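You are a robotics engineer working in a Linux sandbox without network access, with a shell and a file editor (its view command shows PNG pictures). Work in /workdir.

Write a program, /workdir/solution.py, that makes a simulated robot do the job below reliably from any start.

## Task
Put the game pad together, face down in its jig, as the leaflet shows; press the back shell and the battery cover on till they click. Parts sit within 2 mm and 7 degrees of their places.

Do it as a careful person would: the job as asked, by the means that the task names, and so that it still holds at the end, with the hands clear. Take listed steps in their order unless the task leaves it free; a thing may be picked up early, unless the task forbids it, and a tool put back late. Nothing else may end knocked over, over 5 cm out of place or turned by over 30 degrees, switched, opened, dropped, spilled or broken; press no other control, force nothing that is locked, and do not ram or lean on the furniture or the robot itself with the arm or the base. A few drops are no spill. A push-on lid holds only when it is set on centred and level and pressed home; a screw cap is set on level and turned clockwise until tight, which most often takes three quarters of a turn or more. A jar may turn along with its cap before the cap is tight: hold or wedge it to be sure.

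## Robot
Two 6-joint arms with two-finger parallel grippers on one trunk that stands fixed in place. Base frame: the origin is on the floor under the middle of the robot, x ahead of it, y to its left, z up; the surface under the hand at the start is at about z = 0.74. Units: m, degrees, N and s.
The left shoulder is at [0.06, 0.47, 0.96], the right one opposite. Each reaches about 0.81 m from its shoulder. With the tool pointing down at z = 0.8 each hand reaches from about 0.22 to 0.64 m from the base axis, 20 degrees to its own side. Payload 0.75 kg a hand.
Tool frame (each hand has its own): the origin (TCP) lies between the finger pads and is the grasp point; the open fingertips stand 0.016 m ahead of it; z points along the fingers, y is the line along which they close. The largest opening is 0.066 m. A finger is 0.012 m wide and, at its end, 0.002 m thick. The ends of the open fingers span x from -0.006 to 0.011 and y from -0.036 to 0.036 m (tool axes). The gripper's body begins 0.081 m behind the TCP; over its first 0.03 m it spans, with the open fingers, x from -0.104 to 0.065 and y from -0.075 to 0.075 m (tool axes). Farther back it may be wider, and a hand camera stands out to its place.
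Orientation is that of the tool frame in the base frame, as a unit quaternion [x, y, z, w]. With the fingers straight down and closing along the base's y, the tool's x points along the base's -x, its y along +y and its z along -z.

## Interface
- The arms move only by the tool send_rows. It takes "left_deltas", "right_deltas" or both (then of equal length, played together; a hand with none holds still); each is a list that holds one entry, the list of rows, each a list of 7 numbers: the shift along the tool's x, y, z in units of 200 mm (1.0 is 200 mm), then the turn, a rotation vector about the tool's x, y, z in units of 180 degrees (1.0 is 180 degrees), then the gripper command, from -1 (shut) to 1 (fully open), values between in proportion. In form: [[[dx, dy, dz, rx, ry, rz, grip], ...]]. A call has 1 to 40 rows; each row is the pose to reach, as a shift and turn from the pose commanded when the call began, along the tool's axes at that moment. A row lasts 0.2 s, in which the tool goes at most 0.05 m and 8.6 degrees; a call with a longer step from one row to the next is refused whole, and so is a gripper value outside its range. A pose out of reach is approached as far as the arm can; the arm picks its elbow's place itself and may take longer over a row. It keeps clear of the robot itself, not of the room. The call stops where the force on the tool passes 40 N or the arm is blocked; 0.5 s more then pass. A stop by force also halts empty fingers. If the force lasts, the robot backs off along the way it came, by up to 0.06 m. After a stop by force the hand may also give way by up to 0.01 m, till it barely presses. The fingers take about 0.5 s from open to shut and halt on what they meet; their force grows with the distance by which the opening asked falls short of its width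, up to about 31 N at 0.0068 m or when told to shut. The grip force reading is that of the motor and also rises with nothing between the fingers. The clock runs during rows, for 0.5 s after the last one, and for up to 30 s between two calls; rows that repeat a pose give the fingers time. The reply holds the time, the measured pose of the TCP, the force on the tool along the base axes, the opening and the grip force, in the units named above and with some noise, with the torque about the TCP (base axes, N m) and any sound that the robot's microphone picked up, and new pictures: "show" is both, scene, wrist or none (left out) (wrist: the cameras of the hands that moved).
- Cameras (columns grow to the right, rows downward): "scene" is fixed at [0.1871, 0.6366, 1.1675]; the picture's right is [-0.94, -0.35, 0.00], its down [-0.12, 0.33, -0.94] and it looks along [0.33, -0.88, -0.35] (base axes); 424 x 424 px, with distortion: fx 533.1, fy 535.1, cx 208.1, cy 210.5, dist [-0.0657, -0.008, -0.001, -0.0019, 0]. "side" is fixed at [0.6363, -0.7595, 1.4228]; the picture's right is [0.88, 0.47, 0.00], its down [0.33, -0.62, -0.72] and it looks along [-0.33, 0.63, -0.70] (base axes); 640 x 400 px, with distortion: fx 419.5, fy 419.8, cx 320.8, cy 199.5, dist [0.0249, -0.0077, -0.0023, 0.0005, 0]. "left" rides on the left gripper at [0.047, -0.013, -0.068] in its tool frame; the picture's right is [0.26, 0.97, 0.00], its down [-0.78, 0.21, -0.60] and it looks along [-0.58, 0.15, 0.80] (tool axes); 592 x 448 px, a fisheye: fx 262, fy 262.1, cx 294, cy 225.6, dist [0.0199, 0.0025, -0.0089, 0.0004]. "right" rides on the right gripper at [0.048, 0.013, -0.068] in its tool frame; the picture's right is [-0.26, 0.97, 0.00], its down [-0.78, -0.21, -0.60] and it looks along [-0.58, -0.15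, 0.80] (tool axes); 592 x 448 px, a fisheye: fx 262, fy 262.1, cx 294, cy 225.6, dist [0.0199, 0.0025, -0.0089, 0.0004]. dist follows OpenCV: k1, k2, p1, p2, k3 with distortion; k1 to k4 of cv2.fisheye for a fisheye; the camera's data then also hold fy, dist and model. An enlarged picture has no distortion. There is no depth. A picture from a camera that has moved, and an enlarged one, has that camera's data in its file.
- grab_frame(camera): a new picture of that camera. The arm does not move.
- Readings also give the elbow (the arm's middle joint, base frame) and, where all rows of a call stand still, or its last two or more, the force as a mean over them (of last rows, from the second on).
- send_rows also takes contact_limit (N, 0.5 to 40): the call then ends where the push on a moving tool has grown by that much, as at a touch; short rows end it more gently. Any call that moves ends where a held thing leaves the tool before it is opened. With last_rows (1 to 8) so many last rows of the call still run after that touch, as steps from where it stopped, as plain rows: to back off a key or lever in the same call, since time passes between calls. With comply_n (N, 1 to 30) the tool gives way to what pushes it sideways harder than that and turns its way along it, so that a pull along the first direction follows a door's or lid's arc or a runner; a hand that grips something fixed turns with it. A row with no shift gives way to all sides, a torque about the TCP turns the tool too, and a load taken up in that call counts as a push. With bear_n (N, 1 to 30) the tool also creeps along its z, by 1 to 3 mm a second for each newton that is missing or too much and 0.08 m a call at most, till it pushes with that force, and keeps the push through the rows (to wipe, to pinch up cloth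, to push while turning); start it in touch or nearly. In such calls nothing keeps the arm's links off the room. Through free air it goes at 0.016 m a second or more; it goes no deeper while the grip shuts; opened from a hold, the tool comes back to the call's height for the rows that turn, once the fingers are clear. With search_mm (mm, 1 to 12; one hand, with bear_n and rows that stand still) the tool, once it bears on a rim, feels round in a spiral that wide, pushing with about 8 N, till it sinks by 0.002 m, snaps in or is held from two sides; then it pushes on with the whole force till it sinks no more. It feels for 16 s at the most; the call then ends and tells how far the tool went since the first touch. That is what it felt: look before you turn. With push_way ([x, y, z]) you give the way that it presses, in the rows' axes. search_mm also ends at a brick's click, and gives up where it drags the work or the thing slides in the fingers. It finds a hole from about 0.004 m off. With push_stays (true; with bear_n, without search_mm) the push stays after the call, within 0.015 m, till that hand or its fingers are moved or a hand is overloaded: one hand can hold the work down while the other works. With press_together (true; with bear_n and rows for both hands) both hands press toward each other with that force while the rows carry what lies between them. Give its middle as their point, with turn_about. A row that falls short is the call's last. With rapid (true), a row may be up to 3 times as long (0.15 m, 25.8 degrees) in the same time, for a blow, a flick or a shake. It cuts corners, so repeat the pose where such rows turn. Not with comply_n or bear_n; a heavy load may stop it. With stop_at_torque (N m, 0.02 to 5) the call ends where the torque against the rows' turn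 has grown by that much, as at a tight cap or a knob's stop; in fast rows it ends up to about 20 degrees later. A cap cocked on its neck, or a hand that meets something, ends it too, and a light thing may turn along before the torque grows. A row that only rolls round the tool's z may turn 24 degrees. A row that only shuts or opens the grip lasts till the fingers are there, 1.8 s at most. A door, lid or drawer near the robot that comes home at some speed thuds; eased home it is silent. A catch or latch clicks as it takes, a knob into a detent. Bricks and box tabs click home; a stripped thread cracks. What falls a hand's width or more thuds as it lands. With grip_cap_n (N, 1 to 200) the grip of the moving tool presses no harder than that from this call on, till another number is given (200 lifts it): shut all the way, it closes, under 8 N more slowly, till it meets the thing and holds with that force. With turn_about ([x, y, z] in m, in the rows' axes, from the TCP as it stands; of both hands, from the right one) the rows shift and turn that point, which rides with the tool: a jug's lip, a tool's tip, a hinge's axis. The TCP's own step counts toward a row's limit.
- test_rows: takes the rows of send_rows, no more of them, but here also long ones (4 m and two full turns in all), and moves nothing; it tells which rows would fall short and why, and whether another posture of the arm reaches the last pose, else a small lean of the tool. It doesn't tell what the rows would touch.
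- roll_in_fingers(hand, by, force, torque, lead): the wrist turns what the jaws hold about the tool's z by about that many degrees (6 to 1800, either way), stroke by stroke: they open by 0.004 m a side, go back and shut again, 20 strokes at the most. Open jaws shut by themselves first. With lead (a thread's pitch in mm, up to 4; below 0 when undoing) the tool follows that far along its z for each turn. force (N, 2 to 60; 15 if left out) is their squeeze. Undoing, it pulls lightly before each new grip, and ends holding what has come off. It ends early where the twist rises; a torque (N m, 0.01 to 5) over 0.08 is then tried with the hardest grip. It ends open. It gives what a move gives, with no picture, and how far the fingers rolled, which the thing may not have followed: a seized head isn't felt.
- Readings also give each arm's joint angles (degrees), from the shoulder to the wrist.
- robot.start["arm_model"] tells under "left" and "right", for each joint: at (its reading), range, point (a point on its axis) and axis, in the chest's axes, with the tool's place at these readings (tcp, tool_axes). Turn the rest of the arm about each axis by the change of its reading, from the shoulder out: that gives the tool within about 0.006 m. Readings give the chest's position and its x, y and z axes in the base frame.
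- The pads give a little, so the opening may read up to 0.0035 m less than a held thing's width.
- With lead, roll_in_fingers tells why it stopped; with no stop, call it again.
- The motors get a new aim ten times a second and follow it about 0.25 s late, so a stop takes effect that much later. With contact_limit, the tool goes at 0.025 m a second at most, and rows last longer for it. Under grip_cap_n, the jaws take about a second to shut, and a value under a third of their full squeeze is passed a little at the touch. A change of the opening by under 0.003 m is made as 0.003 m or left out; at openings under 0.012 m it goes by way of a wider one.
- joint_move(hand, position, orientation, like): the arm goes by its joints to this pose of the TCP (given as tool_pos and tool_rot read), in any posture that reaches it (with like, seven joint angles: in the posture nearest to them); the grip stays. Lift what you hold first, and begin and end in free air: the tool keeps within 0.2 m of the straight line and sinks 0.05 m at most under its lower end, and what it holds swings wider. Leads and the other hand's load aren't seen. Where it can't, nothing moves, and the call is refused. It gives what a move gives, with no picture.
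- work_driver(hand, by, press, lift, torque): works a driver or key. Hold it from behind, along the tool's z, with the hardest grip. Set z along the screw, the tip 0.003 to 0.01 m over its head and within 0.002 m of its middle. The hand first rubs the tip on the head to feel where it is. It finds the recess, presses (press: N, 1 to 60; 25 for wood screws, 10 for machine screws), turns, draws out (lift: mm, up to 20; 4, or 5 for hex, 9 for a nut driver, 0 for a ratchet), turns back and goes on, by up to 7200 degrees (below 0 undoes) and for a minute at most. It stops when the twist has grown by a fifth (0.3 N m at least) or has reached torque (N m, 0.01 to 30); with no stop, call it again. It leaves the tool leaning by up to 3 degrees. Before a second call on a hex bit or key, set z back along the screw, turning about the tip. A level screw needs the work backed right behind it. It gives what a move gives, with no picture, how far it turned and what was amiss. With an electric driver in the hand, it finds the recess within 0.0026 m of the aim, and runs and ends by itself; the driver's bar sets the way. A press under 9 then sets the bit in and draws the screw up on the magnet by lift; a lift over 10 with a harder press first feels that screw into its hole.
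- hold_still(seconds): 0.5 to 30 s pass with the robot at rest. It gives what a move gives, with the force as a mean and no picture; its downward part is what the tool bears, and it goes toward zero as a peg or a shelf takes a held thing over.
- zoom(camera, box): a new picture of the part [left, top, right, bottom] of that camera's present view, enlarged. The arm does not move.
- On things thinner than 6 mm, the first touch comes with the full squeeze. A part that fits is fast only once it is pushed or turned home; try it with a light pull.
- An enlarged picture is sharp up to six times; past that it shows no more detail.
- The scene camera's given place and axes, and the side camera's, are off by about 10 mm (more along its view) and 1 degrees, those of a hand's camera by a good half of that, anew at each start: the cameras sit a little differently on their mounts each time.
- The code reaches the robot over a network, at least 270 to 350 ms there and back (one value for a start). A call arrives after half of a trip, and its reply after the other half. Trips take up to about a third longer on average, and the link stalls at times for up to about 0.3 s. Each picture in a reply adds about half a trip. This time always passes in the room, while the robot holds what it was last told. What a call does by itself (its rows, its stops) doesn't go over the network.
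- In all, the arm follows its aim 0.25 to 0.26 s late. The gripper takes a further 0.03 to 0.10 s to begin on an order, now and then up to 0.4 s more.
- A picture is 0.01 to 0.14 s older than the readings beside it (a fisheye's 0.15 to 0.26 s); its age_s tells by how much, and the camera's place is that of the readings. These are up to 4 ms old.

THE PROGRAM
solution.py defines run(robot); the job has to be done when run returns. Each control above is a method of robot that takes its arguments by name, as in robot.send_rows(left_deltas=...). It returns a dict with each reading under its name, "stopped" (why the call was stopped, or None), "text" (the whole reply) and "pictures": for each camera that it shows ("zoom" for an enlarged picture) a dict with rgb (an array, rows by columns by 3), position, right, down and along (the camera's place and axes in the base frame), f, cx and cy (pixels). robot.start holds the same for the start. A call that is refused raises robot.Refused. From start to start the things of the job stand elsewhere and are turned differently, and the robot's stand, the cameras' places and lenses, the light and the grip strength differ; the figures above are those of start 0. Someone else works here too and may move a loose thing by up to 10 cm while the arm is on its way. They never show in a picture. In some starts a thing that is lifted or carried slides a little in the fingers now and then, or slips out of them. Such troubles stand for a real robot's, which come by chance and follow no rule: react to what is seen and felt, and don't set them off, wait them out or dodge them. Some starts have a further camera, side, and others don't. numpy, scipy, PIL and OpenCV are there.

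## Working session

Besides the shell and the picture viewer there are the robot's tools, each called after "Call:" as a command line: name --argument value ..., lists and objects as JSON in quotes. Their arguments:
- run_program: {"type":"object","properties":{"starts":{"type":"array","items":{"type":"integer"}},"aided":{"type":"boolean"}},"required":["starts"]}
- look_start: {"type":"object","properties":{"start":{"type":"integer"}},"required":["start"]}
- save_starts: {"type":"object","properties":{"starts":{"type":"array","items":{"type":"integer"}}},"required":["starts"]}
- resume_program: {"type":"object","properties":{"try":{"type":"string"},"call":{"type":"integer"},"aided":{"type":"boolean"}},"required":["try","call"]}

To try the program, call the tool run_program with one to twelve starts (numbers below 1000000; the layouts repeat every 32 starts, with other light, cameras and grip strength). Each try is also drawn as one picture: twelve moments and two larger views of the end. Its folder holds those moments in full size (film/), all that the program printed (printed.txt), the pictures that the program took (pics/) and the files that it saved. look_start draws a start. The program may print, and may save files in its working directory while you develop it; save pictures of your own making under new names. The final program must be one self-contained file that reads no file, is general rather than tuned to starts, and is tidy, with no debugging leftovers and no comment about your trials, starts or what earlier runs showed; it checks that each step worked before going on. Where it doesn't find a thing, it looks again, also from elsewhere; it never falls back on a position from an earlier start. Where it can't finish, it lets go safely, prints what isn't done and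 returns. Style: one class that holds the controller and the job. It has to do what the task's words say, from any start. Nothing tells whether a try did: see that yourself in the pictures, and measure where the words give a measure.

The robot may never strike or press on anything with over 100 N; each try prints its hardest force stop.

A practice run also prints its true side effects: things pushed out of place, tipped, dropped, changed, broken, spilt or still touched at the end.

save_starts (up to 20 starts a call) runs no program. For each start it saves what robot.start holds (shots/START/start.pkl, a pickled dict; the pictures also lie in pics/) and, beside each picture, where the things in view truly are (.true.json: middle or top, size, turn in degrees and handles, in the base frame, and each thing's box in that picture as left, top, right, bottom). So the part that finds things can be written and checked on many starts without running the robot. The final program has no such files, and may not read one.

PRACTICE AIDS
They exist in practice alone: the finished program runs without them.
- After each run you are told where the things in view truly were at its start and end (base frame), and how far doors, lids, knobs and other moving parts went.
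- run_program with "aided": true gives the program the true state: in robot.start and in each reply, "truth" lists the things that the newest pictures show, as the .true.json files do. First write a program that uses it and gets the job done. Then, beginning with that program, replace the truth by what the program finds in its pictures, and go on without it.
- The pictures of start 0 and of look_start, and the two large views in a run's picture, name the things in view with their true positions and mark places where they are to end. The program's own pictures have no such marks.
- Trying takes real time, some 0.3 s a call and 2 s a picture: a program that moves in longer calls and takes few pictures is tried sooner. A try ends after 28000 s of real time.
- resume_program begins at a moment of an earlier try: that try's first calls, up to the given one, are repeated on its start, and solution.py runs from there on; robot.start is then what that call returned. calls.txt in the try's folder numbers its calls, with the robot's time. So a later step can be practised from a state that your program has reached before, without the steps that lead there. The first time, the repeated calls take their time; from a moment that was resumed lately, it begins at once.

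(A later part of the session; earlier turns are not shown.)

```bash
cd /workdir && sed -n 620,1180p core.py | cut -c1-130 | head -330
```

```text
    @staticmethod
    def fingers(opening, length=60, margin=0.0):
        """The ends of both fingers, as bodies in the hand's frame."""
        corners = []
        for back in (-margin, length):
            near, far = 5.03 + 0.194 * back + margin, -5.03 - 0.342 * back - margin
            inner = opening / 2 - 0.08 + 0.095 * back - margin
            outer = opening / 2 + 1.42 + 0.459 * back + margin
            corners += [(x, y, -back) for x in (near, far) for y in (inner, outer)]
        return [solid(np.multiply(corners, (1, side, 1))) for side in (1, -1)]

    @staticmethod
    def hidden(body, eye, points, behind=False):
        """Which points the body hides from the eye; with behind, also those that it stands behind."""
        normals, offsets = body.planes[:, :3], body.planes[:, 3] + 0.05
        slopes = (points - eye) @ normals.T
        crossings = -(normals @ eye + offsets) / np.where(np.abs(slopes) < 1e-9, 1e-9, slopes)
        enter = np.where(slopes < 0, crossings, 0).max(1)
        leave = np.where(slopes >= 0, crossings, np.inf).min(1)
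        return enter < (leave if behind else np.minimum(leave, 1))

    def visible_edges(self, view, shape, placed, obstacles):
        """Points on the shape's edges that the camera sees at that pose in its frame.

        Returns the points, their pixels, the edges' normals in the picture (pointing away from
        the part's colour) and their types: 0 for an outline, 1 for a mark, 2 for a crease.
        """
        loops = []
        for body in shape.solids:
            rays = apply(placed, body.points)
            image = np.float32(rays[:, :2] / rays[:, 2:].clip(1))
            loops.append((body.points[cv2.convexHull(image, clockwise=True, returnPoints=False)[:, 0]], 0))
        loops += [(loop[::-1], 1) for loop in shape.marks] + [(loop, 2) for loop in shape.creases]
        points, ahead, types = [], [], []
        for loop, kind in loops:
            loop = np.vstack([loop, loop[:1]])
            along = np.r_[0, np.cumsum(norm(np.diff(loop, axis=0), axis=1))]
            places = np.linspace(0.03, along[-1], int(np.clip(along[-1] / 0.8, 12, 200)), endpoint=False)
            for target, offset in ((points, 0), (ahead, 0.02)):
                target.append(np.transpose([np.interp(places + offset, along, column) for column in loop.T]))
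            types.append(np.full(len(places), kind))
        points, ahead, types = np.vstack(points), np.vstack(ahead), np.concatenate(types)
        in_camera = apply(placed, points)
        pixels = self.project(view, in_camera)
        tangents = self.project(view, apply(placed, ahead)) - pixels
        normals = tangents[:, ::-1] * (-1, 1) / norm(tangents, axis=1)[:, None].clip(1e-9)
        seen = ((pixels > 4) & (pixels < np.subtract(view.rgb.shape[1::-1], 4))).all(1)
        for bodies, frame, behind in [(shape.solids, placed, False), *obstacles]:
            for body in bodies:
                if not body.hollow and seen.any():
                    seen[seen] = ~self.hidden(body, inv(frame)[:3, 3], apply(inv(frame), in_camera[seen]), behind)
        return points[seen], pixels[seen], normals[seen], types[seen]

    def edge_offsets(self, image, pixels, normals, radius):
        """How far along its normal each edge truly lies, in pixels, and how distinct it is."""
        offsets = np.linspace(-1.3, 1.3, 41) * radius[:, None]
        profiles = np.mean([self.sample(image, (pixels + side * normals[:, ::-1] * (1, -1))[:, None]
                                        + offsets[..., None] * normals[:, None]) for side in (-1.5, 0, 1.5)], axis=0)
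        if image.ndim == 2:
            response = ndimage.correlate1d(profiles, np.r_[np.ones(5), 0, -np.ones(5)] / 5, axis=1).clip(0)
        else:
            slopes = norm(np.gradient(profiles, axis=1), axis=2) / (offsets[:, 1:2] - offsets[:, :1])
            response = np.sqrt(slopes / 10)
        peaks = (response[:, 1:-1] >= response[:, 2:]) & (response[:, 1:-1] > response[:, :-2])
        nearness = np.exp(-(offsets / radius[:, None]) ** 2 * (0.5 if image.ndim == 2 else 1.0))
        scores = (response * nearness)[:, 1:-1] * peaks
        rows, best = np.arange(len(pixels)), scores.argmax(1) + 1
        before, top, after = (response[rows, best + i] for i in (-1, 0, 1))
        fraction = np.clip(0.5 * (before - after) / np.minimum(before - 2 * top + after, -1e-6), -1, 1)
        return offsets[rows, best] + fraction * 0.065 * radius, ramp(top, 0.2, 0.6) * (scores.max(1) > 0)

    def refine(self, view, shape, start, guess, covariance, stages, obstacles):
        """Pull a shape's pose onto the picture's edges, in stages of (image, search radius).

        Returns the pose, the share of edge points that match and how many more match than miss.
        """
        placed, prior = start, inv(covariance)
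        for image, radius in stages:
            points, pixels, normals, types = self.visible_edges(view, shape, placed, obstacles)
            if len(points) < 15:
                return Record(pose=guess, match=0.0, support=-np.inf)
            reach = np.maximum(radius * view.lens['f'] / apply(placed, points)[:, 2], 2.5)
            offsets, strength = self.edge_offsets(image, pixels, normals, reach)
            if image.ndim == 2:
                strength *= types <= (radius <= 4)
            strength *= min(1, (8 if radius > 1 else 50) / len(points))
            jacobian = np.transpose([((self.project(view, apply(placed @ step(change), points)) - pixels)
                                      * normals).sum(1) for change in np.eye(6) * 1e-4]) * 1e4
            noise, change, pull = np.maximum(reach / 5, 0.7), np.zeros(6), prior @ difference(guess, placed)
            for softness in (4, 2, 1, 1, 1):
                misses = (offsets - jacobian @ change) / noise
                weights = strength / (1 + (misses / softness) ** 2) / noise ** 2
                change = np.linalg.solve((jacobian.T * weights) @ jacobian + prior, jacobian.T @ (weights * offsets) - pull)
            placed = placed @ step(change)
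        matched = (strength > 0.3 * strength.max()) & (np.abs(misses) < 1.5)
        change = difference(guess, placed)
        return Record(pose=placed, match=matched.mean(), support=(2 * matched - 1).sum() - change @ prior @ change / 2)

    def fit(self, view, shape, colour, guess, covariance, obstacles=(), turns=(0,)):
        """Fit a shape to a picture, from a guess of its pose in the camera's frame.

        One search first follows the border of the part's colour, another only sharp edges. The
        better one is tried again at each of the turns (degrees) that the part may have. Besides
        what refine gives, the result tells how much of the part's top has the right colour.
        """
        tints = self.tints(view.rgb, 1.5)
        tints -= np.r_[view.arm.white[:2], np.percentile(tints[..., 2], 80)].astype(np.float32)
        colours = self.colour_map(tints, colour)
        edges = cv2.GaussianBlur(np.sqrt(view.rgb / view.rgb.mean() * 30000), (0, 0), 0.8)
        doubt = np.sqrt(np.diag(covariance))
        widest = min(3 * doubt[:3].max() + doubt[3:].max() * shape.size[0], 0.7 * shape.size[0])
        fine = [(edges, radius) for radius in (1.2, 0.8, 0.5, 0.35, 0.3)]
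        searches = [[(colours, radius) for radius in (30, 15, 15, 8, 8, 4, 4, 2) if radius <= widest],
                    [(edges, radius) for radius in (4, 4, 2.5, 2) if radius <= widest]]
        best = max((self.refine(view, shape, guess, guess, covariance, stages, obstacles)
                    for stages in [searches[0] + fine, searches[1] + fine, fine[1:]]), key=lambda result: result.support)
        others = [self.refine(view, shape, best.pose @ flat(yaw=turn), guess @ flat(yaw=turn), covariance, fine, obstacles)
                  for turn in turns[1:]]
        best = max([best, *others], key=lambda result: result.support)
        _, pixels, normals, types = self.visible_edges(view, shape, best.pose, obstacles)
        inside = (pixels - normals * 1.5 * view.lens['f'] / best.pose[2, 3])[types == 0]
        best.tone = 1.0
        if len(inside):
            rim, middle = self.sample(colours, np.array([inside, (inside + inside.mean(0)) / 2])).mean(1)
            best.tone = min(rim, middle + 0.15)
        return best

    def finger_obstacles(self, view):
        return [(self.fingers(view.opening, margin=0.8), view.arm.tips, True)]

    @staticmethod
    def corners(shape, margin):
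        length, width, height = shape.size
        return np.vstack([outline(length + 2 * margin, width + 2 * margin, width / 4 + margin, z, corner_points=3)
                          for z in (-margin / 2, height + margin / 2)])

    # ------------------------------------------------------------------------ finding things on the table

    def top_view(self, view, height):
        """The tints of a wide picture, laid flat on a level at that height above the table."""
        cells = np.moveaxis(np.indices(MAP_SIZE), 0, 2) + MAP_CORNER
        points = apply(inv(self.camera_pose(view.arm, view.q)), np.dstack([cells, np.full(MAP_SIZE, self.table + height)]))
        tints = self.tints(self.sample(view.rgb, self.project(view, points), cv2.BORDER_CONSTANT))
        tints -= view.arm.white.astype(np.float32)
        bare = (np.hypot(tints[..., 0], tints[..., 1]) < 0.04) & (tints[..., 2] > -0.8)
        coarse = np.float32([np.where(bare, tints[..., 2], 0)[::4, ::4], bare[::4, ::4]])
        total, count = ndimage.gaussian_filter(coarse, (0, 6, 6))
        tints[..., 2] -= cv2.resize(total / (count + 1e-3), MAP_SIZE[::-1])
        return tints

    @staticmethod
    def dotted_squares(tints):
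        """The outlines of rubbers in a top view, found by their four black dots."""
        spots = cv2.morphologyEx(tints[..., 2], cv2.MORPH_BLACKHAT, disc(5))
        wide, turns = cv2.dilate(spots, disc(1)), np.arange(0, 90, 7.5)
        scores = np.array([np.min([np.roll(wide, np.rint(dot).astype(int), (0, 1))
                                   for dot in 1.03 * DIAMOND @ flat(yaw=turn)[:2, :2].T], axis=0) for turn in turns])
        pale = (np.hypot(tints[..., 0], tints[..., 1]) < 0.2) & (tints[..., 2] > -0.6)
        labels, count = ndimage.label(ndimage.binary_dilation((scores.max(0) - spots > 0.5) & pale, iterations=2))
        squares = []
        for cell in ndimage.maximum_position(scores.max(0), labels, range(1, count + 1)):
            corners = apply(flat(*cell, 0, turns[scores[:, cell[0], cell[1]].argmax()]), outline(44, 44, 0, 0))
            squares.append(np.rint(corners[:, None, 1::-1]).astype(np.int32))
        return squares

    def detect(self, view, kinds):
        """Patches in a wide picture that have the colour and size of these kinds of part.

        A plausible one also has the expected details and lies on the bare table or on the rest.
        """
        tints = self.top_view(view, 8)
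        eye = self.camera_pose(view.arm, view.q)[:3, 3]
        table = self.colour_map(tints, 'table')
        ground = np.zeros(MAP_SIZE) if self.mat is None else self.ground_map(None)
        on_table = self.mat is None or self.mat.any(1)[:, None]
        found = []
        for kind in kinds:
            shape, colour = SHAPES[KINDS[kind][0]], KINDS[kind][1]
            mask = (self.colour_map(tints, colour) > 0.5) & on_table
            if kind == 'cover' and self.fitted:
                rays = apply(self.shell.pose, block(150, 62, 15, 10, 35).points) - eye
                mask &= ~self.footprint(eye + rays * (self.table + 8 - eye[2]) / rays[:, 2:])
            mask = ndimage.binary_opening(mask, iterations=6 if kind == 'direction key' else 2)
            contours = cv2.findContours(mask.astype(np.uint8), cv2.RETR_EXTERNAL, cv2.CHAIN_APPROX_NONE)[0]
            for contour in [*contours, *(self.dotted_squares(tints) if kind == 'rubber' else ())]:
                (column, row), sides, angle = cv2.minAreaRect(contour)
                centre = np.add((row, column), MAP_CORNER)
                slant = norm(centre - eye[:2]) / (eye[2] - self.table)
                base = min(self.map_value(ground, centre), 40)
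                size = (np.sort(sides)[::-1] + 1) * (1 - max(base - 8, 0) / (eye[2] - self.table))
                excess = (size - shape.size[:2]) / (5 + 0.09 * np.array(shape.size[:2]))
                excess /= np.where(excess > 0, 1 + slant, 1)
                fill = cv2.contourArea(contour) / max(sides[0] * sides[1], 1)
                if abs(excess[0]) > 1.3 or not -2.5 < excess[1] < 1.5 or fill < 0.45 or slant > 2:
                    continue
                patch = cv2.drawContours(np.zeros(MAP_SIZE, np.uint8), [contour], 0, 1, -1)
                distance = cv2.distanceTransform(1 - patch, cv2.DIST_L2, 3)
                surround, beyond = (table[(distance > near) & (distance < near + 6)].mean() for near in (4, 28))
                pierced = (norm(np.argwhere(patch > mask) - (row, column), axis=1) > 25).sum() > 25
                light = tints[cv2.erode(patch, np.ones((9, 9))) > 0, 2]
                plausible = np.abs(excess).max() < 1 and fill > 0.6 and {
                    'rubber': len(light) and np.median(light) - light.min() > 0.5, 'board': True,
                    'front shell': pierced and beyond > 0.45 and surround < 0.65,
                    'back shell': surround > 0.45 and not pierced}.get(kind, surround > 0.45)
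                if kind in ('rubber', 'board') and surround < 0.75 and not ground[distance < 10].any():
                    base = REST_HEIGHT
                seen_at = base + (17 if kind == 'front shell' else 0.55 * shape.size[2])
                centre += (eye[:2] - centre) * (seen_at - 8) / (eye[2] - self.table - 8)
                yaw = 90 - angle if sides[0] > sides[1] else -angle
                found.append(Record(kind=kind, shape=shape, colour=colour, pose=flat(*centre, self.table + base, yaw),
                                    plausible=plausible, doubt=slant + norm(excess) + 3 * (not plausible)))
        return found

    def front_shells(self, views):
        found = [part for view in views for part in self.detect(view, ['front shell']) if part.plausible]
        return sorted(found, key=lambda part: part.doubt)

    @staticmethod
    def same(part, other):
        """Whether two records stand for one thing."""
        return (other.colour == part.colour and (part.kind, other.kind) != ('cover', 'back shell')
                and norm((other.pose - part.pose)[:2, 3]) < 4 + other.shape.size[1] / 2)

    @staticmethod
    def overlap(part, other):
        """Whether two records claim the same room."""
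        return norm((other.pose - part.pose)[:2, 3]) < (part.shape.size[1] + other.shape.size[1]) / 2

    def unknown_parts(self, views, kinds):
        """What may be parts of these kinds in the wide pictures and is not yet known, the likeliest first."""
        found = []
        for part in sorted((part for view in views for part in self.detect(view, kinds)), key=lambda part: part.doubt):
            known = any(self.same(part, other) for other in self.fitted + self.parts + found)
            if not known and (self.mat is None or self.map_value(self.mat, part.pose[:3, 3])):
                found.append(part)
        return found

    def overviews(self, arm, shift):
        """Wide pictures of the arm's side of the table, from places that are shifted forward and outward."""
        views = []
        for x, y, heading, tilt in [(350, 70, 25, 0), (440, 130, 10, 10), (440, 300, 0, 5), (350, 300, -5, 0)]:
            place = (x + shift[0], arm.side * (y + shift[1]), self.table + 170)
            with suppress(Unreachable):
                self.travel(arm, downward(place, -arm.side * heading, tilt), 130)
            views.append(self.photograph(arm))
        if arm.white is None:
            arm.white = self.commonest_tint(self.tints(views[0].rgb)[60:260, 200:400].reshape(-1, 3))
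        return views

    def map_clutter(self, views):
        """Map the work area. What is not bare table stands low within it, and tall beyond the table's borders."""
        bare = np.max([self.colour_map(self.top_view(view, 0), 'table') for view in views], axis=0) > 0.5
        bare = ndimage.binary_opening(bare, iterations=3) | self.footprint(apply(self.shell.pose, outline(220, 105, 5, 0)))
        whole = bare.copy()
        for part in self.parts:
            raised = part.pose[2, 3] > self.table + 4
            patch = self.footprint(apply(part.pose, self.corners(part.shape, 35 if raised else 14)))
            whole |= patch & (part.shape.size[0] > 40)
            bare |= patch & (not raised)
        labels = ndimage.label(whole)[0]
        whole = ndimage.binary_fill_holes(labels == np.bincount(labels[whole]).argmax())
        distances = norm(np.moveaxis(np.indices(MAP_SIZE), 0, 2) + MAP_CORNER - self.shell.pose[:2, 3], axis=2)
        low = ndimage.binary_opening(whole & ~bare, iterations=4)
        near_edge = np.flatnonzero(whole.sum(1) > 300)[0]
        whole[:near_edge + 20] = whole[near_edge + 20]
        self.mat = ndimage.binary_erosion(whole, iterations=10) & (distances < WORK_RADIUS)
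        self.mat[:near_edge] = False
        labels = ndimage.label(self.mat)[0]
        self.mat = labels == np.bincount(labels[self.mat]).argmax()
        whole[:near_edge + 20] = True
        self.clutter = np.clip(2.5 * ndimage.distance_transform_edt(~whole), (REST_HEIGHT - 2) * low, 130)

    def survey(self, views):
        """Note the loose parts and the clutter round the jig. Returns whether all the parts were seen."""
        self.parts, self.mat = [], None
        off_jig = self.height_map(None, 3) == 0
        self.parts = [part for part in self.unknown_parts(views, list(KINDS)[1:])
                      if part.plausible and self.map_value(off_jig, part.pose[:3, 3])]
        self.map_clutter(views)
        self.parts = [part for part in self.parts if self.map_value(self.mat, part.pose[:3, 3])]
        return not Counter(task.kind for task in STEPS) - Counter(part.kind for part in self.parts)

    # ------------------------------------------------------------------------ calibration

    def measure_fingers(self, arm):
        """Find the fingertips in the camera's frame, which also tells where the camera truly sits."""
        self.set_grip(arm, 30)
        shape = Record(size=(30, 30, 1), solids=self.fingers(arm.opening, length=45), marks=[], creases=[])
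        ends = np.array([(x, y, z) for x in (-9, 9) for y in (-27, 27) for z in (6, -14)])
        results = []
        for x, y in [(400, 170), (340, 90), (420, 60), (330, 230)]:
            self.travel(arm, downward((x, arm.side * y, self.table + 110), -arm.side * 50, 0), 110)
            view = self.photograph(arm, apply(self.hand_pose(arm), ends))
            results += [self.fit(view, shape, 'dark', flat(z=depth) @ arm.tips, spread(9, 9, 9, 0.8, 0.8))
                        for depth in (0, 12, -12)]
            best = max(results, key=lambda result: result.support)
            if best.match > 0.95:
                break
        if best.match < FAIR_MATCH:
            raise RuntimeError(f'the {arm.name} camera does not get a clear view of its fingers')
        arm.mount, arm.tips = arm.mount @ arm.tips @ inv(best.pose), best.pose
        self.set_grip(arm, FULL_OPENING)

    def viewpoints(self, arm):
        """Hand poses, varied in heading and tilt, from which the camera sees the front shell."""
        centre = apply(self.shell.pose, np.array([0, 0, 17]))
        azimuth = np.degrees(self.bearings(arm, self.shell.pose)[0])
        camera = inv(arm.tips)
        ray = camera[:3, :3] @ (0, -0.28, 0.96)
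        poses = []
        for turn, tilts, nearest in [(0, (25, 35, 45), 170), (45, (10, 25, 40), 190), (25, (35, 45), 280),
                                     (-25, (40, 45), 200), (-45, (10, 25, 40), 190), (0, (0, 10, 20, 30), 200)]:
            options = [downward(centre, azimuth + turn, tilt) @ pose(-camera[:3, 3] - distance * ray)
                       for tilt in tilts for distance in range(nearest, nearest + 150, 25)]
            poses += [hand for hand in options if self.strain(arm, hand) < 8 and hand[0, 3] > 240][:1]
        return poses

    def solve_calibration(self):
        """Fit the errors of both arms, and the front shell's place, to all sightings of that shell."""
        doubts = np.tile(np.r_[np.radians([1, 1.2, 1.2, 2.5, 2, 3]), 1.5, 1.5, 1.5, np.radians([0.4] * 3)], 2)
        noise = np.repeat([0.5, np.radians(0.15)], 3)

        def residuals(values):
            errors, shell = dict(zip(('left', 'right'), values[:24].reshape(2, 12))), flat(*values[24:])
            misses = [difference(shell, self.camera_pose(arm, q, errors[arm.name]) @ seen) / noise
                      for arm, q, seen in self.sightings]
            return np.r_[np.ravel(misses), values[:24] / doubts, (values[26] - TABLE_HEIGHT) / 3]

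        start = np.r_[self.arms[0].errors, self.arms[1].errors, self.shell.pose[:3, 3], yaw_of(self.shell.pose)]
        values = least_squares(residuals, start, x_scale=np.r_[doubts, 5, 5, 5, 1], loss='soft_l1', f_scale=2).x
```

```bash
cd /workdir && sed -n 950,1340p core.py
```

```text
        self.arms[0].errors, self.arms[1].errors = values[:24].reshape(2, 12)
        self.shell.pose, self.table = flat(*values[24:]), values[26]

    def calibrate(self, arm):
        """Learn the arm's errors by looking at the front shell from several sides."""
        count, shell = 0, self.shell
        near, far = spread(5, 5, 5, 1.5, 2), spread(20, 20, 25, 4, 5)
        for hand in self.viewpoints(arm) * 2:
            with suppress(Unreachable):
                self.travel(arm, hand, 90)
            guess = shell.pose if count else (self.front_shells([self.photograph(arm)]) + [shell])[0].pose
            view = self.photograph(arm, apply(guess, self.corners(shell.shape, 15)))
            camera = self.camera_pose(arm, view.q)
            results = (self.fit(view, shell.shape, 'teal', inv(camera) @ guess @ flat(z=rise, yaw=turn), doubt,
                                self.finger_obstacles(view), (0, 180))
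                       for doubt, rise, turn in [(near, 0, 0), (far, 0, 0), (far, 0, 180), (far, -15, 0), (far, 15, 180)])
            result = next((result for result in results if result.match > 0.8), None)
            if result:
                if not self.sightings:
                    shell.pose = camera @ result.pose
                self.sightings.append((arm, view.q, result.pose))
                self.solve_calibration()
                count += 1
                if count == 6:
                    break
        if count < 3:
            raise RuntimeError(f'the {arm.name} camera does not get a clear view of the front shell')

    def prepare(self):
        """Look over the table, calibrate both arms and find the parts."""
        views = []
        for arm in self.arms:
            self.take_aim(arm)
            self.park(arm)
        for shift in VIEW_SHIFTS:
            for arm in self.arms:
                self.clear_way(arm)
                views += self.overviews(arm, shift)
                if shift is VIEW_SHIFTS[0]:
                    self.measure_fingers(arm)
            shells = self.front_shells(views)
            if shells:
                break
        else:
            raise RuntimeError('the front shell is not to be seen')
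        self.shell = shells[0]
        for arm in self.arms:
            self.clear_way(arm)
            self.calibrate(arm)
        if not self.survey(views):
            for arm in self.arms:
                self.clear_way(arm)
                views += self.overviews(arm, VIEW_SHIFTS[1])
            self.survey(views)

    # ------------------------------------------------------------------------ planning

    @staticmethod
    def map_cells(points):
        return np.clip(np.rint(points[..., :2] - MAP_CORNER).astype(int), 0, np.subtract(MAP_SIZE, 1))

    def map_value(self, layer, points):
        cells = self.map_cells(points)
        return layer[cells[..., 0], cells[..., 1]]

    def footprint(self, points):
        """The map's cells under the convex body round some points."""
        hull = cv2.convexHull(self.map_cells(points)[:, ::-1].astype(np.int32))
        return cv2.fillConvexPoly(np.zeros(MAP_SIZE, np.uint8), hull, 1) > 0

    def height_map(self, without, margin):
        """How high the jig and the parts but one stand above the table, widened by the margin."""
        heights = np.zeros(MAP_SIZE, np.float32)
        bodies = [apply(self.shell.pose, points) for points in JIG]
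        others = [apply(part.pose, body.points) for part in self.fitted + self.parts if part is not without
                  for body in part.shape.solids]
        for index, points in enumerate(bodies + others):
            layer = self.footprint(points)
            top = points[:, 2].max() - self.table
            heights[layer] = top if index < len(bodies) else np.maximum(heights[layer], top)
        return cv2.dilate(heights, disc(margin))

    def ground_map(self, without):
        """How high a part would lie that has fallen there."""
        return np.maximum(self.height_map(without, 0), self.clutter)

    def needed_lift(self, heights, hands, closed, opened, load=()):
        """How much higher the hand and the points of its load would have to be to touch nothing, between two openings."""
        back, across = np.reshape(np.meshgrid([0, 3, 7, 12, 20, 35, 60], np.linspace(0, 1, 5)), (2, -1))
        x = 5 + 0.194 * back - across * (10 + 0.536 * back)
        fingers = [(x, side * (opened / 2 + 1.5 + 0.46 * back), -back) for side in (1, -1)]
        fingers += [(x[back == 0], np.full(5, side * closed / 2), np.zeros(5)) for side in (1, -1)]
        body = [(x, y, z) for x in (-104, -50, 0, 65) for y in (-75, -35, 0, 35, 75) for z in (-97, -160, -240)]
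        body += [(60, y, -80) for y in (-25, 0, 25)] + list(load)
        points = np.vstack([np.hstack(fingers).T, body])
        points = np.einsum('...ij,nj->...ni', hands[..., :3, :3], points) + hands[..., None, :3, 3]
        return (self.map_value(heights, points) + self.table - points[..., 2]).max(-1)

    @staticmethod
    def grips(part, stretched):
        """The ways to hold a part: the hand's pose in the part's frame, and what speaks against each.

        A stretched arm may take it nearer its end and with the fingers leaning farther. It may also
        come to it askew, as the part swings square between the closing fingers.
        """
        force, levels, sides = GRIPS[KINDS[part.kind][0]]
        angular = stretched and part.shape.size[0] > 31
        grips = []
        for level, (heading, width, shift), skew in product(levels, sides, (0, -10, 10, -20, 20) if angular else (0,)):
            shift -= angular * min((sum(part.shape.size[:2]) - width) / 4, 22 if shift else 14) * (1 - abs(skew) / 40)
            span = round(width / np.cos(np.radians(skew)) + 12 * abs(np.tan(np.radians(skew))))
            for tilt in range(0, 55 if stretched else 45, 5) if span < FULL_OPENING - 6 else ():
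                ahead = -5 + 0.12 * tilt + 5 * np.cos(np.radians(tilt))
                hand = downward((ahead, 0, level + 5 * np.sin(np.radians(tilt))), 0, tilt)
                approach, hand = (flat(yaw=heading) @ flat(shift, yaw=turn) @ hand for turn in (skew, 0))
                cost = (((tilt - 10) / 15) ** 2 + (shift / 20) ** 2 + (skew / 4) ** 2
                        + 3 * levels.index(level) + 8 * (width < 12))
                grips.append(Record(approach=approach, span=span, hand=hand, width=width, level=level,
                                    force=force, cost=cost))
        return grips

    def crowding(self, part, hands, widths, gap, limit):
        """What speaks against hand poses for want of room; infinite if they need a lift over the limit."""
        widths = np.broadcast_to(widths, hands.shape[:-2])
        costs = np.zeros(widths.shape)
        maps = [self.height_map(part, margin) for margin in (1, 3, 6)] + [self.clutter]
        for width in np.unique(widths):
            chosen = widths == width
            opened = min(width + gap, FULL_OPENING)
            tight, near, wide, tall = (self.needed_lift(heights, hands[chosen], width, opened).clip(0) for heights in maps)
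            cost = 0.5 * tight + 0.4 * near + 0.15 * wide + 0.3 * (tall - 2).clip(0)
            costs[chosen] = np.where(tight > limit, np.inf, cost)
        return costs

    def free_room(self, part):
        """How far each map cell is from the work area's border and from all things but the part."""
        return ndimage.distance_transform_edt(self.mat & (self.ground_map(part) < 1))

    def spare_places(self, part):
        """Poses on the bare table where the part can be laid down to be gripped anew."""
        free = self.free_room(part)
        turns = [0] if part.shape is SHAPES['button'] else ALL_ROUND
        places = [flat(x, y, self.table, yaw) for x in range(270, 500, 20) for y in range(-280, 300, 20)
                  if self.map_value(free, np.array([x, y])) > part.shape.size[1] * 0.7 + 20 for yaw in turns]
        places = np.array(places).reshape(-1, 4, 4)
        rims = np.einsum('pij,nj->pni', places[:, :3, :3], outline(*part.shape.size[:2], 1, 0)) + places[:, None, :3, 3]
        return places[self.map_value(free, rims).min(1) > 12]

    def seats(self, task):
        return np.array([task.seat @ flat(yaw=turn) for turn in task.turns])

    def plan(self, part, task):
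        """The best arm and grip for the part, and a spare place to take it to if it cannot go straight to its seat."""
        if lean(part.pose) > TOPPLED:
            return self.plan_righting(part)
        return self.plan_upright(part, task, stretched=False) or self.plan_upright(part, task, stretched=True)

    def plan_upright(self, part, task, stretched):
        """A plan for a part that lies the right way up. A stretched arm only fetches it nearer."""
        grips = self.grips(part, stretched)
        approaches, spans, hands, widths, levels, costs = map(np.array, zip(*[
            (grip.approach, grip.span, grip.hand, grip.width, grip.level, grip.cost) for grip in grips]))
        clearance = apply(part.pose, self.corners(part.shape, 0))[:, 2].min() - self.table
        raised = clearance > 4
        picks = flat(z=0 if raised else -clearance) @ part.pose @ approaches
        puts = self.base_of(task).pose @ self.seats(task)[:, None] @ hands
        pick_costs = costs + self.crowding(part, picks, spans, PICK_GAP, 1.5) + 30 * (raised & (levels == 0))
        put_costs = self.crowding(part, puts, widths, RELEASE_GAP, task.entry - 2.5)
        picking = np.array([pick_costs + self.strain(arm, picks, LEEWAY * stretched) for arm in self.arms])
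        putting = np.array([(put_costs + self.strain(arm, puts)).min(0) for arm in self.arms])
        direct = np.where(stretched, np.inf, picking + putting)
        arm, grip = np.unravel_index(direct.argmin(), direct.shape)
        best = Record(cost=direct.min(), arm=self.arms[arm], grip=grips[grip], spare=None)
        if best.cost > RELAY_COST:
            places = self.spare_places(part)
            resting = np.array([self.strain(arm, places[:, None] @ hands) for arm in self.arms])
            first = resting + picking[:, None]
            second = resting + np.where(levels < 0, np.inf, costs + putting)[:, None]
            totals = first.min((0, 2), initial=np.inf) + second.min((0, 2), initial=np.inf) + RELAY_COST
            if totals.min(initial=np.inf) < best.cost:
                place = totals.argmin()
                arm, grip = np.unravel_index(first[:, place].argmin(), picking.shape)
                best = Record(cost=totals.min(), arm=self.arms[arm], grip=grips[grip], spare=places[place])
        return best if np.isfinite(best.cost) else None

    def toppled_grips(self, part):
        """The ways to hold a part that is not upright: hand poses, widths and what speaks against each."""
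        shape, heights = part.shape, self.height_map(part, 1)
        round_part = shape.size[0] == shape.size[1]
        axis = np.cross(part.pose[:3, 2], (0, 0, 1)) if round_part else part.pose[:3, 0]
        centre, grips = apply(part.pose, np.array([0, 0, 0.65 * shape.size[2]])), []
        for turn in range(0, 360, 30):
            heading = np.degrees(np.arctan2(axis[1], axis[0])) + turn
            hands = np.array([downward(centre, heading, tilt) @ flat(z=2) for tilt in RIGHTING_TILTS])
            width = round(np.ptp(surface(shape, part.pose) @ hands[0, :3, 1]))
            lifts = (self.needed_lift(heights, hands, width, width + PICK_GAP) + 1).clip(0)
            askew = turn % 90 > 0 and not (round_part and lean(part.pose) > 160)
            if 0.7 * shape.size[0] < width < FULL_OPENING - PICK_GAP:
                grips += [(flat(z=lift) @ hand, width, lift + 70 * askew) for hand, lift in zip(hands, lifts) if lift < 7]
        return grips

    def plan_righting(self, part):
        """A plan to turn a toppled part upright and to lay it down so.

        The wrist swings farthest sideways. Where it cannot right the part at once, it lays it on
        its side with its top pointing that way, well away from the table's edge.
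        """
        grips = self.toppled_grips(part)
        if not grips:
            return None
        picks, widths, costs = map(np.array, zip(*grips))
        pick_costs = costs + self.crowding(part, picks, widths, PICK_GAP, 1.5)
        spots = np.unique(self.spare_places(part)[:, :3, 3], axis=0)[::4] + (0, 0, max(7, part.shape.size[1] / 2))
        puts = np.array([downward((0, 0, 0), heading, tilt) for heading in range(-150, 180, 30) for tilt in RIGHTING_TILTS])
        puts = np.concatenate([pose(spot) @ puts for spot in spots])
        put_costs = self.crowding(part, puts, widths.max(), RELEASE_GAP, 0)
        put_costs += norm((puts - part.pose)[:, :2, 3], axis=1) / 200
        tops = np.einsum('pij,kj->pki', puts[:, :3, :3], (inv(picks) @ part.pose)[:, :3, 2])
        leans, facing = np.degrees(np.arccos(tops[..., 2].clip(-1, 1))), np.arctan2(tops[..., 1], tops[..., 0])
        settled = np.select([leans < 15, leans < 115], [0, 80], 180)
        brink = 2 * ramp(self.map_value(ndimage.distance_transform_edt(self.mat), puts[:, :3, 3]), 100, 40)
        plans = []
        for arm in self.arms:
            cramped = (ramp(norm(puts[:, :2, 3] - arm.shoulder[:2], axis=1), 450, 600)
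                       + ramp(puts[:, 0, 3] - TRUNK_FRONT, 90, 60) + brink)
            awkward = 15 * (np.cos(facing - self.bearings(arm, puts)[0][:, None]) ** 2 + cramped[:, None])
            totals = ((settled + np.abs(leans - settled)) / 2 + awkward * (settled > 0)
                      + pick_costs + self.strain(arm, picks) + (put_costs + self.strain(arm, puts))[:, None])
            put, pick = np.unravel_index(totals.argmin(), totals.shape)
            hand, width, force = inv(part.pose) @ picks[pick], widths[pick], GRIPS[KINDS[part.kind][0]][0]
            grip = Record(approach=hand, span=width, hand=hand, width=width, level=None, force=force)
            place = puts[put] @ inv(hand)
            place[2, 3] += self.table - surface(part.shape, place)[:, 2].min()
            plans.append(Record(cost=totals.min(), arm=arm, grip=grip, spare=place))
        best = min(plans, key=lambda plan: plan.cost)
        return best if np.isfinite(best.cost) else None

    def best_seat(self, arm, part, task):
        """The turn of the seat that suits the part as it sits in the hand, or None if none does."""
        seats = self.seats(task)
        hands = self.base_of(task).pose @ seats @ inv(arm.held)
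        costs = self.crowding(part, hands, arm.width, RELEASE_GAP, task.entry - 2) + self.strain(arm, hands, LEEWAY - 2)
        return seats[costs.argmin()] if np.isfinite(costs.min()) else None

    def base_of(self, task):
        return next(part for part in [self.shell, *self.fitted] if part.kind == task.base)

    # ------------------------------------------------------------------------ close looks

    def cross_turn(self, view, placed, obstacles, doubt):
        """By how many degrees to turn the key so that the cross under its disc lies on sharp edges."""
        image = cv2.GaussianBlur(np.sqrt(view.rgb / view.rgb.mean() * 30000), (0, 0), 1.2).mean(2)
        turns, scores = np.arange(-45, 45), []
        for turn in turns:
            points, pixels, normals, _ = self.visible_edges(view, SHAPES['key'], placed @ flat(yaw=turn), obstacles)
            low = points[:, 2] < 7.5
            scores.append(0)
            if low.any():
                levels = self.sample(image, pixels[low, None] + np.c_[-4:5:2] * normals[low, None])
                sharpness = np.abs(levels @ (0, -1, 0, 1, 0)) - np.abs(levels @ (-1, 1, 0, -1, 1))
                scores[-1] = (np.sqrt(sharpness.clip(0, 9)) - 1).sum()
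        return turns[np.argmax(scores - np.minimum(np.radians(turns) ** 2 / doubt / 2, 8))]

    def shows_dots(self, view, placed):
        """Whether a rubber has its black dots up."""
        spots = np.array([np.c_[DIAMOND, np.full(4, 3.25)], outline(20, 20, 0, 2.5, corner_points=1)])
        dots, between = self.sample(self.tints(view.rgb)[..., 2], self.project(view, apply(placed, spots)))
        return between.max() - np.median(dots) > 0.6

    def surroundings(self, part, camera):
        """The bodies that may hide a part, with their poses in the camera's frame."""
        others = [other for other in [self.shell, *self.fitted, *self.parts]
                  if other is not part and norm(other.pose[:3, 3] - part.pose[:3, 3]) < 150]
        obstacles = [(other.shape.solids, inv(camera) @ other.pose, False) for other in others]
        if part is not self.shell:
            obstacles.append(([FLOOR], inv(camera) @ self.shell.pose, False))
        return obstacles

    def close_up(self, arm, part, margin):
        return self.photograph(arm, apply(part.pose, self.corners(part.shape, margin)))

    def sight(self, view, part, guess, doubt, turns=(0,)):
        """Fit a part to a picture. The guess and the result's pose are in the base frame."""
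        camera = self.camera_pose(view.arm, view.q)
        obstacles = self.finger_obstacles(view) + self.surroundings(part, camera)
        result = self.fit(view, part.shape, part.colour, inv(camera) @ guess, doubt, obstacles, turns)
        if part.kind == 'direction key' and doubt[5, 5] > np.radians(2.5) ** 2 and result.tone > 0.3:
            turned = result.pose @ flat(yaw=self.cross_turn(view, result.pose, obstacles, doubt[5, 5]))
            result = self.fit(view, part.shape, part.colour, turned, spread(0.5, 0.5, 0.5, 0.3, 0.5), obstacles)
        coloured = result.tone > {'teal': 0.85, 'green': 0.72}.get(part.colour, 0.4)
        likely = coloured and (part.kind != 'rubber' or self.shows_dots(view, result.pose))
        result.good, result.fair = (likely and result.match > least for least in (GOOD_MATCH, FAIR_MATCH))
        angular = part.shape.size[0] > 31    # straight edges also match when shifted along them; the colour does not
        result.pose, result.score = camera @ result.pose, max(result.support, 0) * (result.tone if angular else 1)
        return result

    def sight_base(self, view, task):
        """The pose of what a step's part goes onto, as this picture has it."""
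        base = self.base_of(task)
        result = self.sight(view, base, base.pose, spread(0.7, 0.7, 0.7, 0.2, 0.25))
        return result.pose if result.match > 0.6 else base.pose

    def sight_held(self, arm, part, margin=5):
        """Look how the part sits in the hand. Returns the picture, or None if the part is not seen there."""
        part.pose = self.hand_pose(arm) @ arm.held
        if not max(arm.width - 9, 6) < arm.opening < arm.width + 3:
            return None
        view = self.close_up(arm, part, margin)
        hand, best = self.hand_pose(arm), None
        spin = spread(0, 0, 0, 0, 5 * (part.kind == 'direction key'))    # a disc may roll between the fingers
        for shift, pivot in [(0, 0), (3, 0), (0, 15), (0, -15), (6, 0), (0, 30), (0, -30)]:
            held = step((0, 0, shift, 0, np.radians(pivot), 0)) @ arm.held
            result = self.sight(view, part, hand @ held, carry_spread(spread(1.5, 0.5, 1.5, 2, 2, pitch=4), held) + spin)
            if best is None or result.match > best.match + 0.08 and result.support > best.support + 8:
                best = result
            if best.match > 0.88:
                break
        if best.match > FAIR_MATCH:
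            part.pose, arm.held = best.pose, inv(hand) @ best.pose
            return view

    # ------------------------------------------------------------------------ finding a part

    def easiest_hand(self, point, tilt, arms):
        """The arm and hand pose that reach a point most easily, with about that tilt."""
        options = [(arm, downward(point, heading, leaning), ((leaning - tilt) / 15) ** 2 + (arm is not self.busy))
                   for arm in arms for heading in range(-90, 91, 15) for leaning in range(0, 45, 5)]
        return min(options, key=lambda option: self.strain(*option[:2]) + option[2])[:2]

    def resting_place(self, ground, shape, place):
        """The pose in which a shape would lie on the ground under a level place: on the lowest plane that clears it."""
        points = apply(place, np.mgrid[-0.5:0.5:15j, -0.5:0.5:9j, 0:1].reshape(3, -1).T * shape.size)
        offsets = np.c_[points[:, :2] - place[:2, 3], np.ones(len(points))]
        rise_x, rise_y, height = linprog((0, 0, 1), -offsets, -self.map_value(ground, points), bounds=(None, None)).x
        slope = rotation(np.arctan([rise_y, -rise_x, 0]).clip(-0.5, 0.5))
        return pose((*place[:2, 3], self.table + height), slope @ place[:3, :3])

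    def on_shell(self, part, placed):
        """Whether a part at that pose would lie on a shell of its own colour, where it is hard to make out."""
        return part.colour == self.shell.colour and placed[2, 3] > self.table + 25

    def search_pose(self, view, part):
        """Fit a part that may have fallen and may lie in any way near its supposed place."""
        shape, points, ground = part.shape, surface(part.shape, part.pose), self.ground_map(part)
        middle = flat(*(points.min(0) + points.max(0))[:2] / 2, 0, yaw_of(part.pose))
        uneven = ground[self.footprint(apply(part.pose, self.corners(shape, 8)))].max() > 2
        doubt, results = spread(4, 4, 4, 10, 12) if uneven else spread(4, 4, 1, 1.5, 12), []
        ring = DIAMOND * (0.25 + shape.size[1] / 45)
        farther = [*ring @ [(1, 1), (-1, 1)], *2 * ring] if part.colour == self.shell.colour else []
        for shift in [(0, 0), *ring, *farther]:
            place = self.resting_place(ground, shape, middle @ flat(*shift))
            for posture in postures(shape)[:3 if part.kind in TOPPLING else 1]:
                on_side = 45 < lean(posture) < 135
                if not (on_side and self.on_shell(part, place)):
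                    results += [self.sight(view, part, place @ flat(yaw=yaw) @ posture, carry_spread(doubt, posture))
                                for yaw in range(0, 360, 30 if on_side and shape.size[0] < 20 else 90)]
            best = max(results, key=merit)
            if best.good or not uneven or max(result.tone for result in results) < 0.3:
                break
        return best if part.kind in TOPPLING else self.improve(view, part, best)

    def improve(self, view, part, best):
        """Try the poses round a poor fit, as long as that leads to a better one. The part may lean on something."""
        length, width = part.shape.size[:2]
        changes = np.diag([0.12 * length, 0.25 * width, 6, 0.3, min(0.3, 16 / length), min(0.4, 30 / length)])
        for _ in range(6):
            if best.tone < 0.3 or best.good and best.match > 0.92:
                break
            other = max((self.sight(view, part, best.pose @ step(change), spread(4, 4, 4, 10, 12), LIKE_TURNS[part.kind])
                         for change in [np.zeros(6), *changes, *-changes]), key=merit)
            if merit(other) < (best.good, best.fair, best.score + 3):
                break
            best = other
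        return best

    def look_closely(self, arm, hand, part):
        """Fit a part to a picture that is taken from above that hand pose."""
        self.clear_way(arm)
        arm.grip = FULL_OPENING
        lift = self.needed_lift(self.ground_map(part), hand, FULL_OPENING, FULL_OPENING) + 15
        self.travel(arm, flat(z=max(lift, 35 + part.shape.size[0] / 4)) @ hand)
        view = self.close_up(arm, part, 12 + part.shape.size[1] / 3)
        doubt = spread(4, 4, 1, 0.4, 45 if part.kind == 'direction key' else 6)
        result = self.sight(view, part, part.pose, doubt, LIKE_TURNS[part.kind])
        if not result.good or result.match < 0.95:
            other = self.search_pose(view, part)
            if merit(other) > (result.good, result.fair, 1.1 * result.score + 4):
                result = other
        return self.cover_side(view, part, result) if part.kind == 'cover' else result

    def cover_side(self, view, part, result):
```

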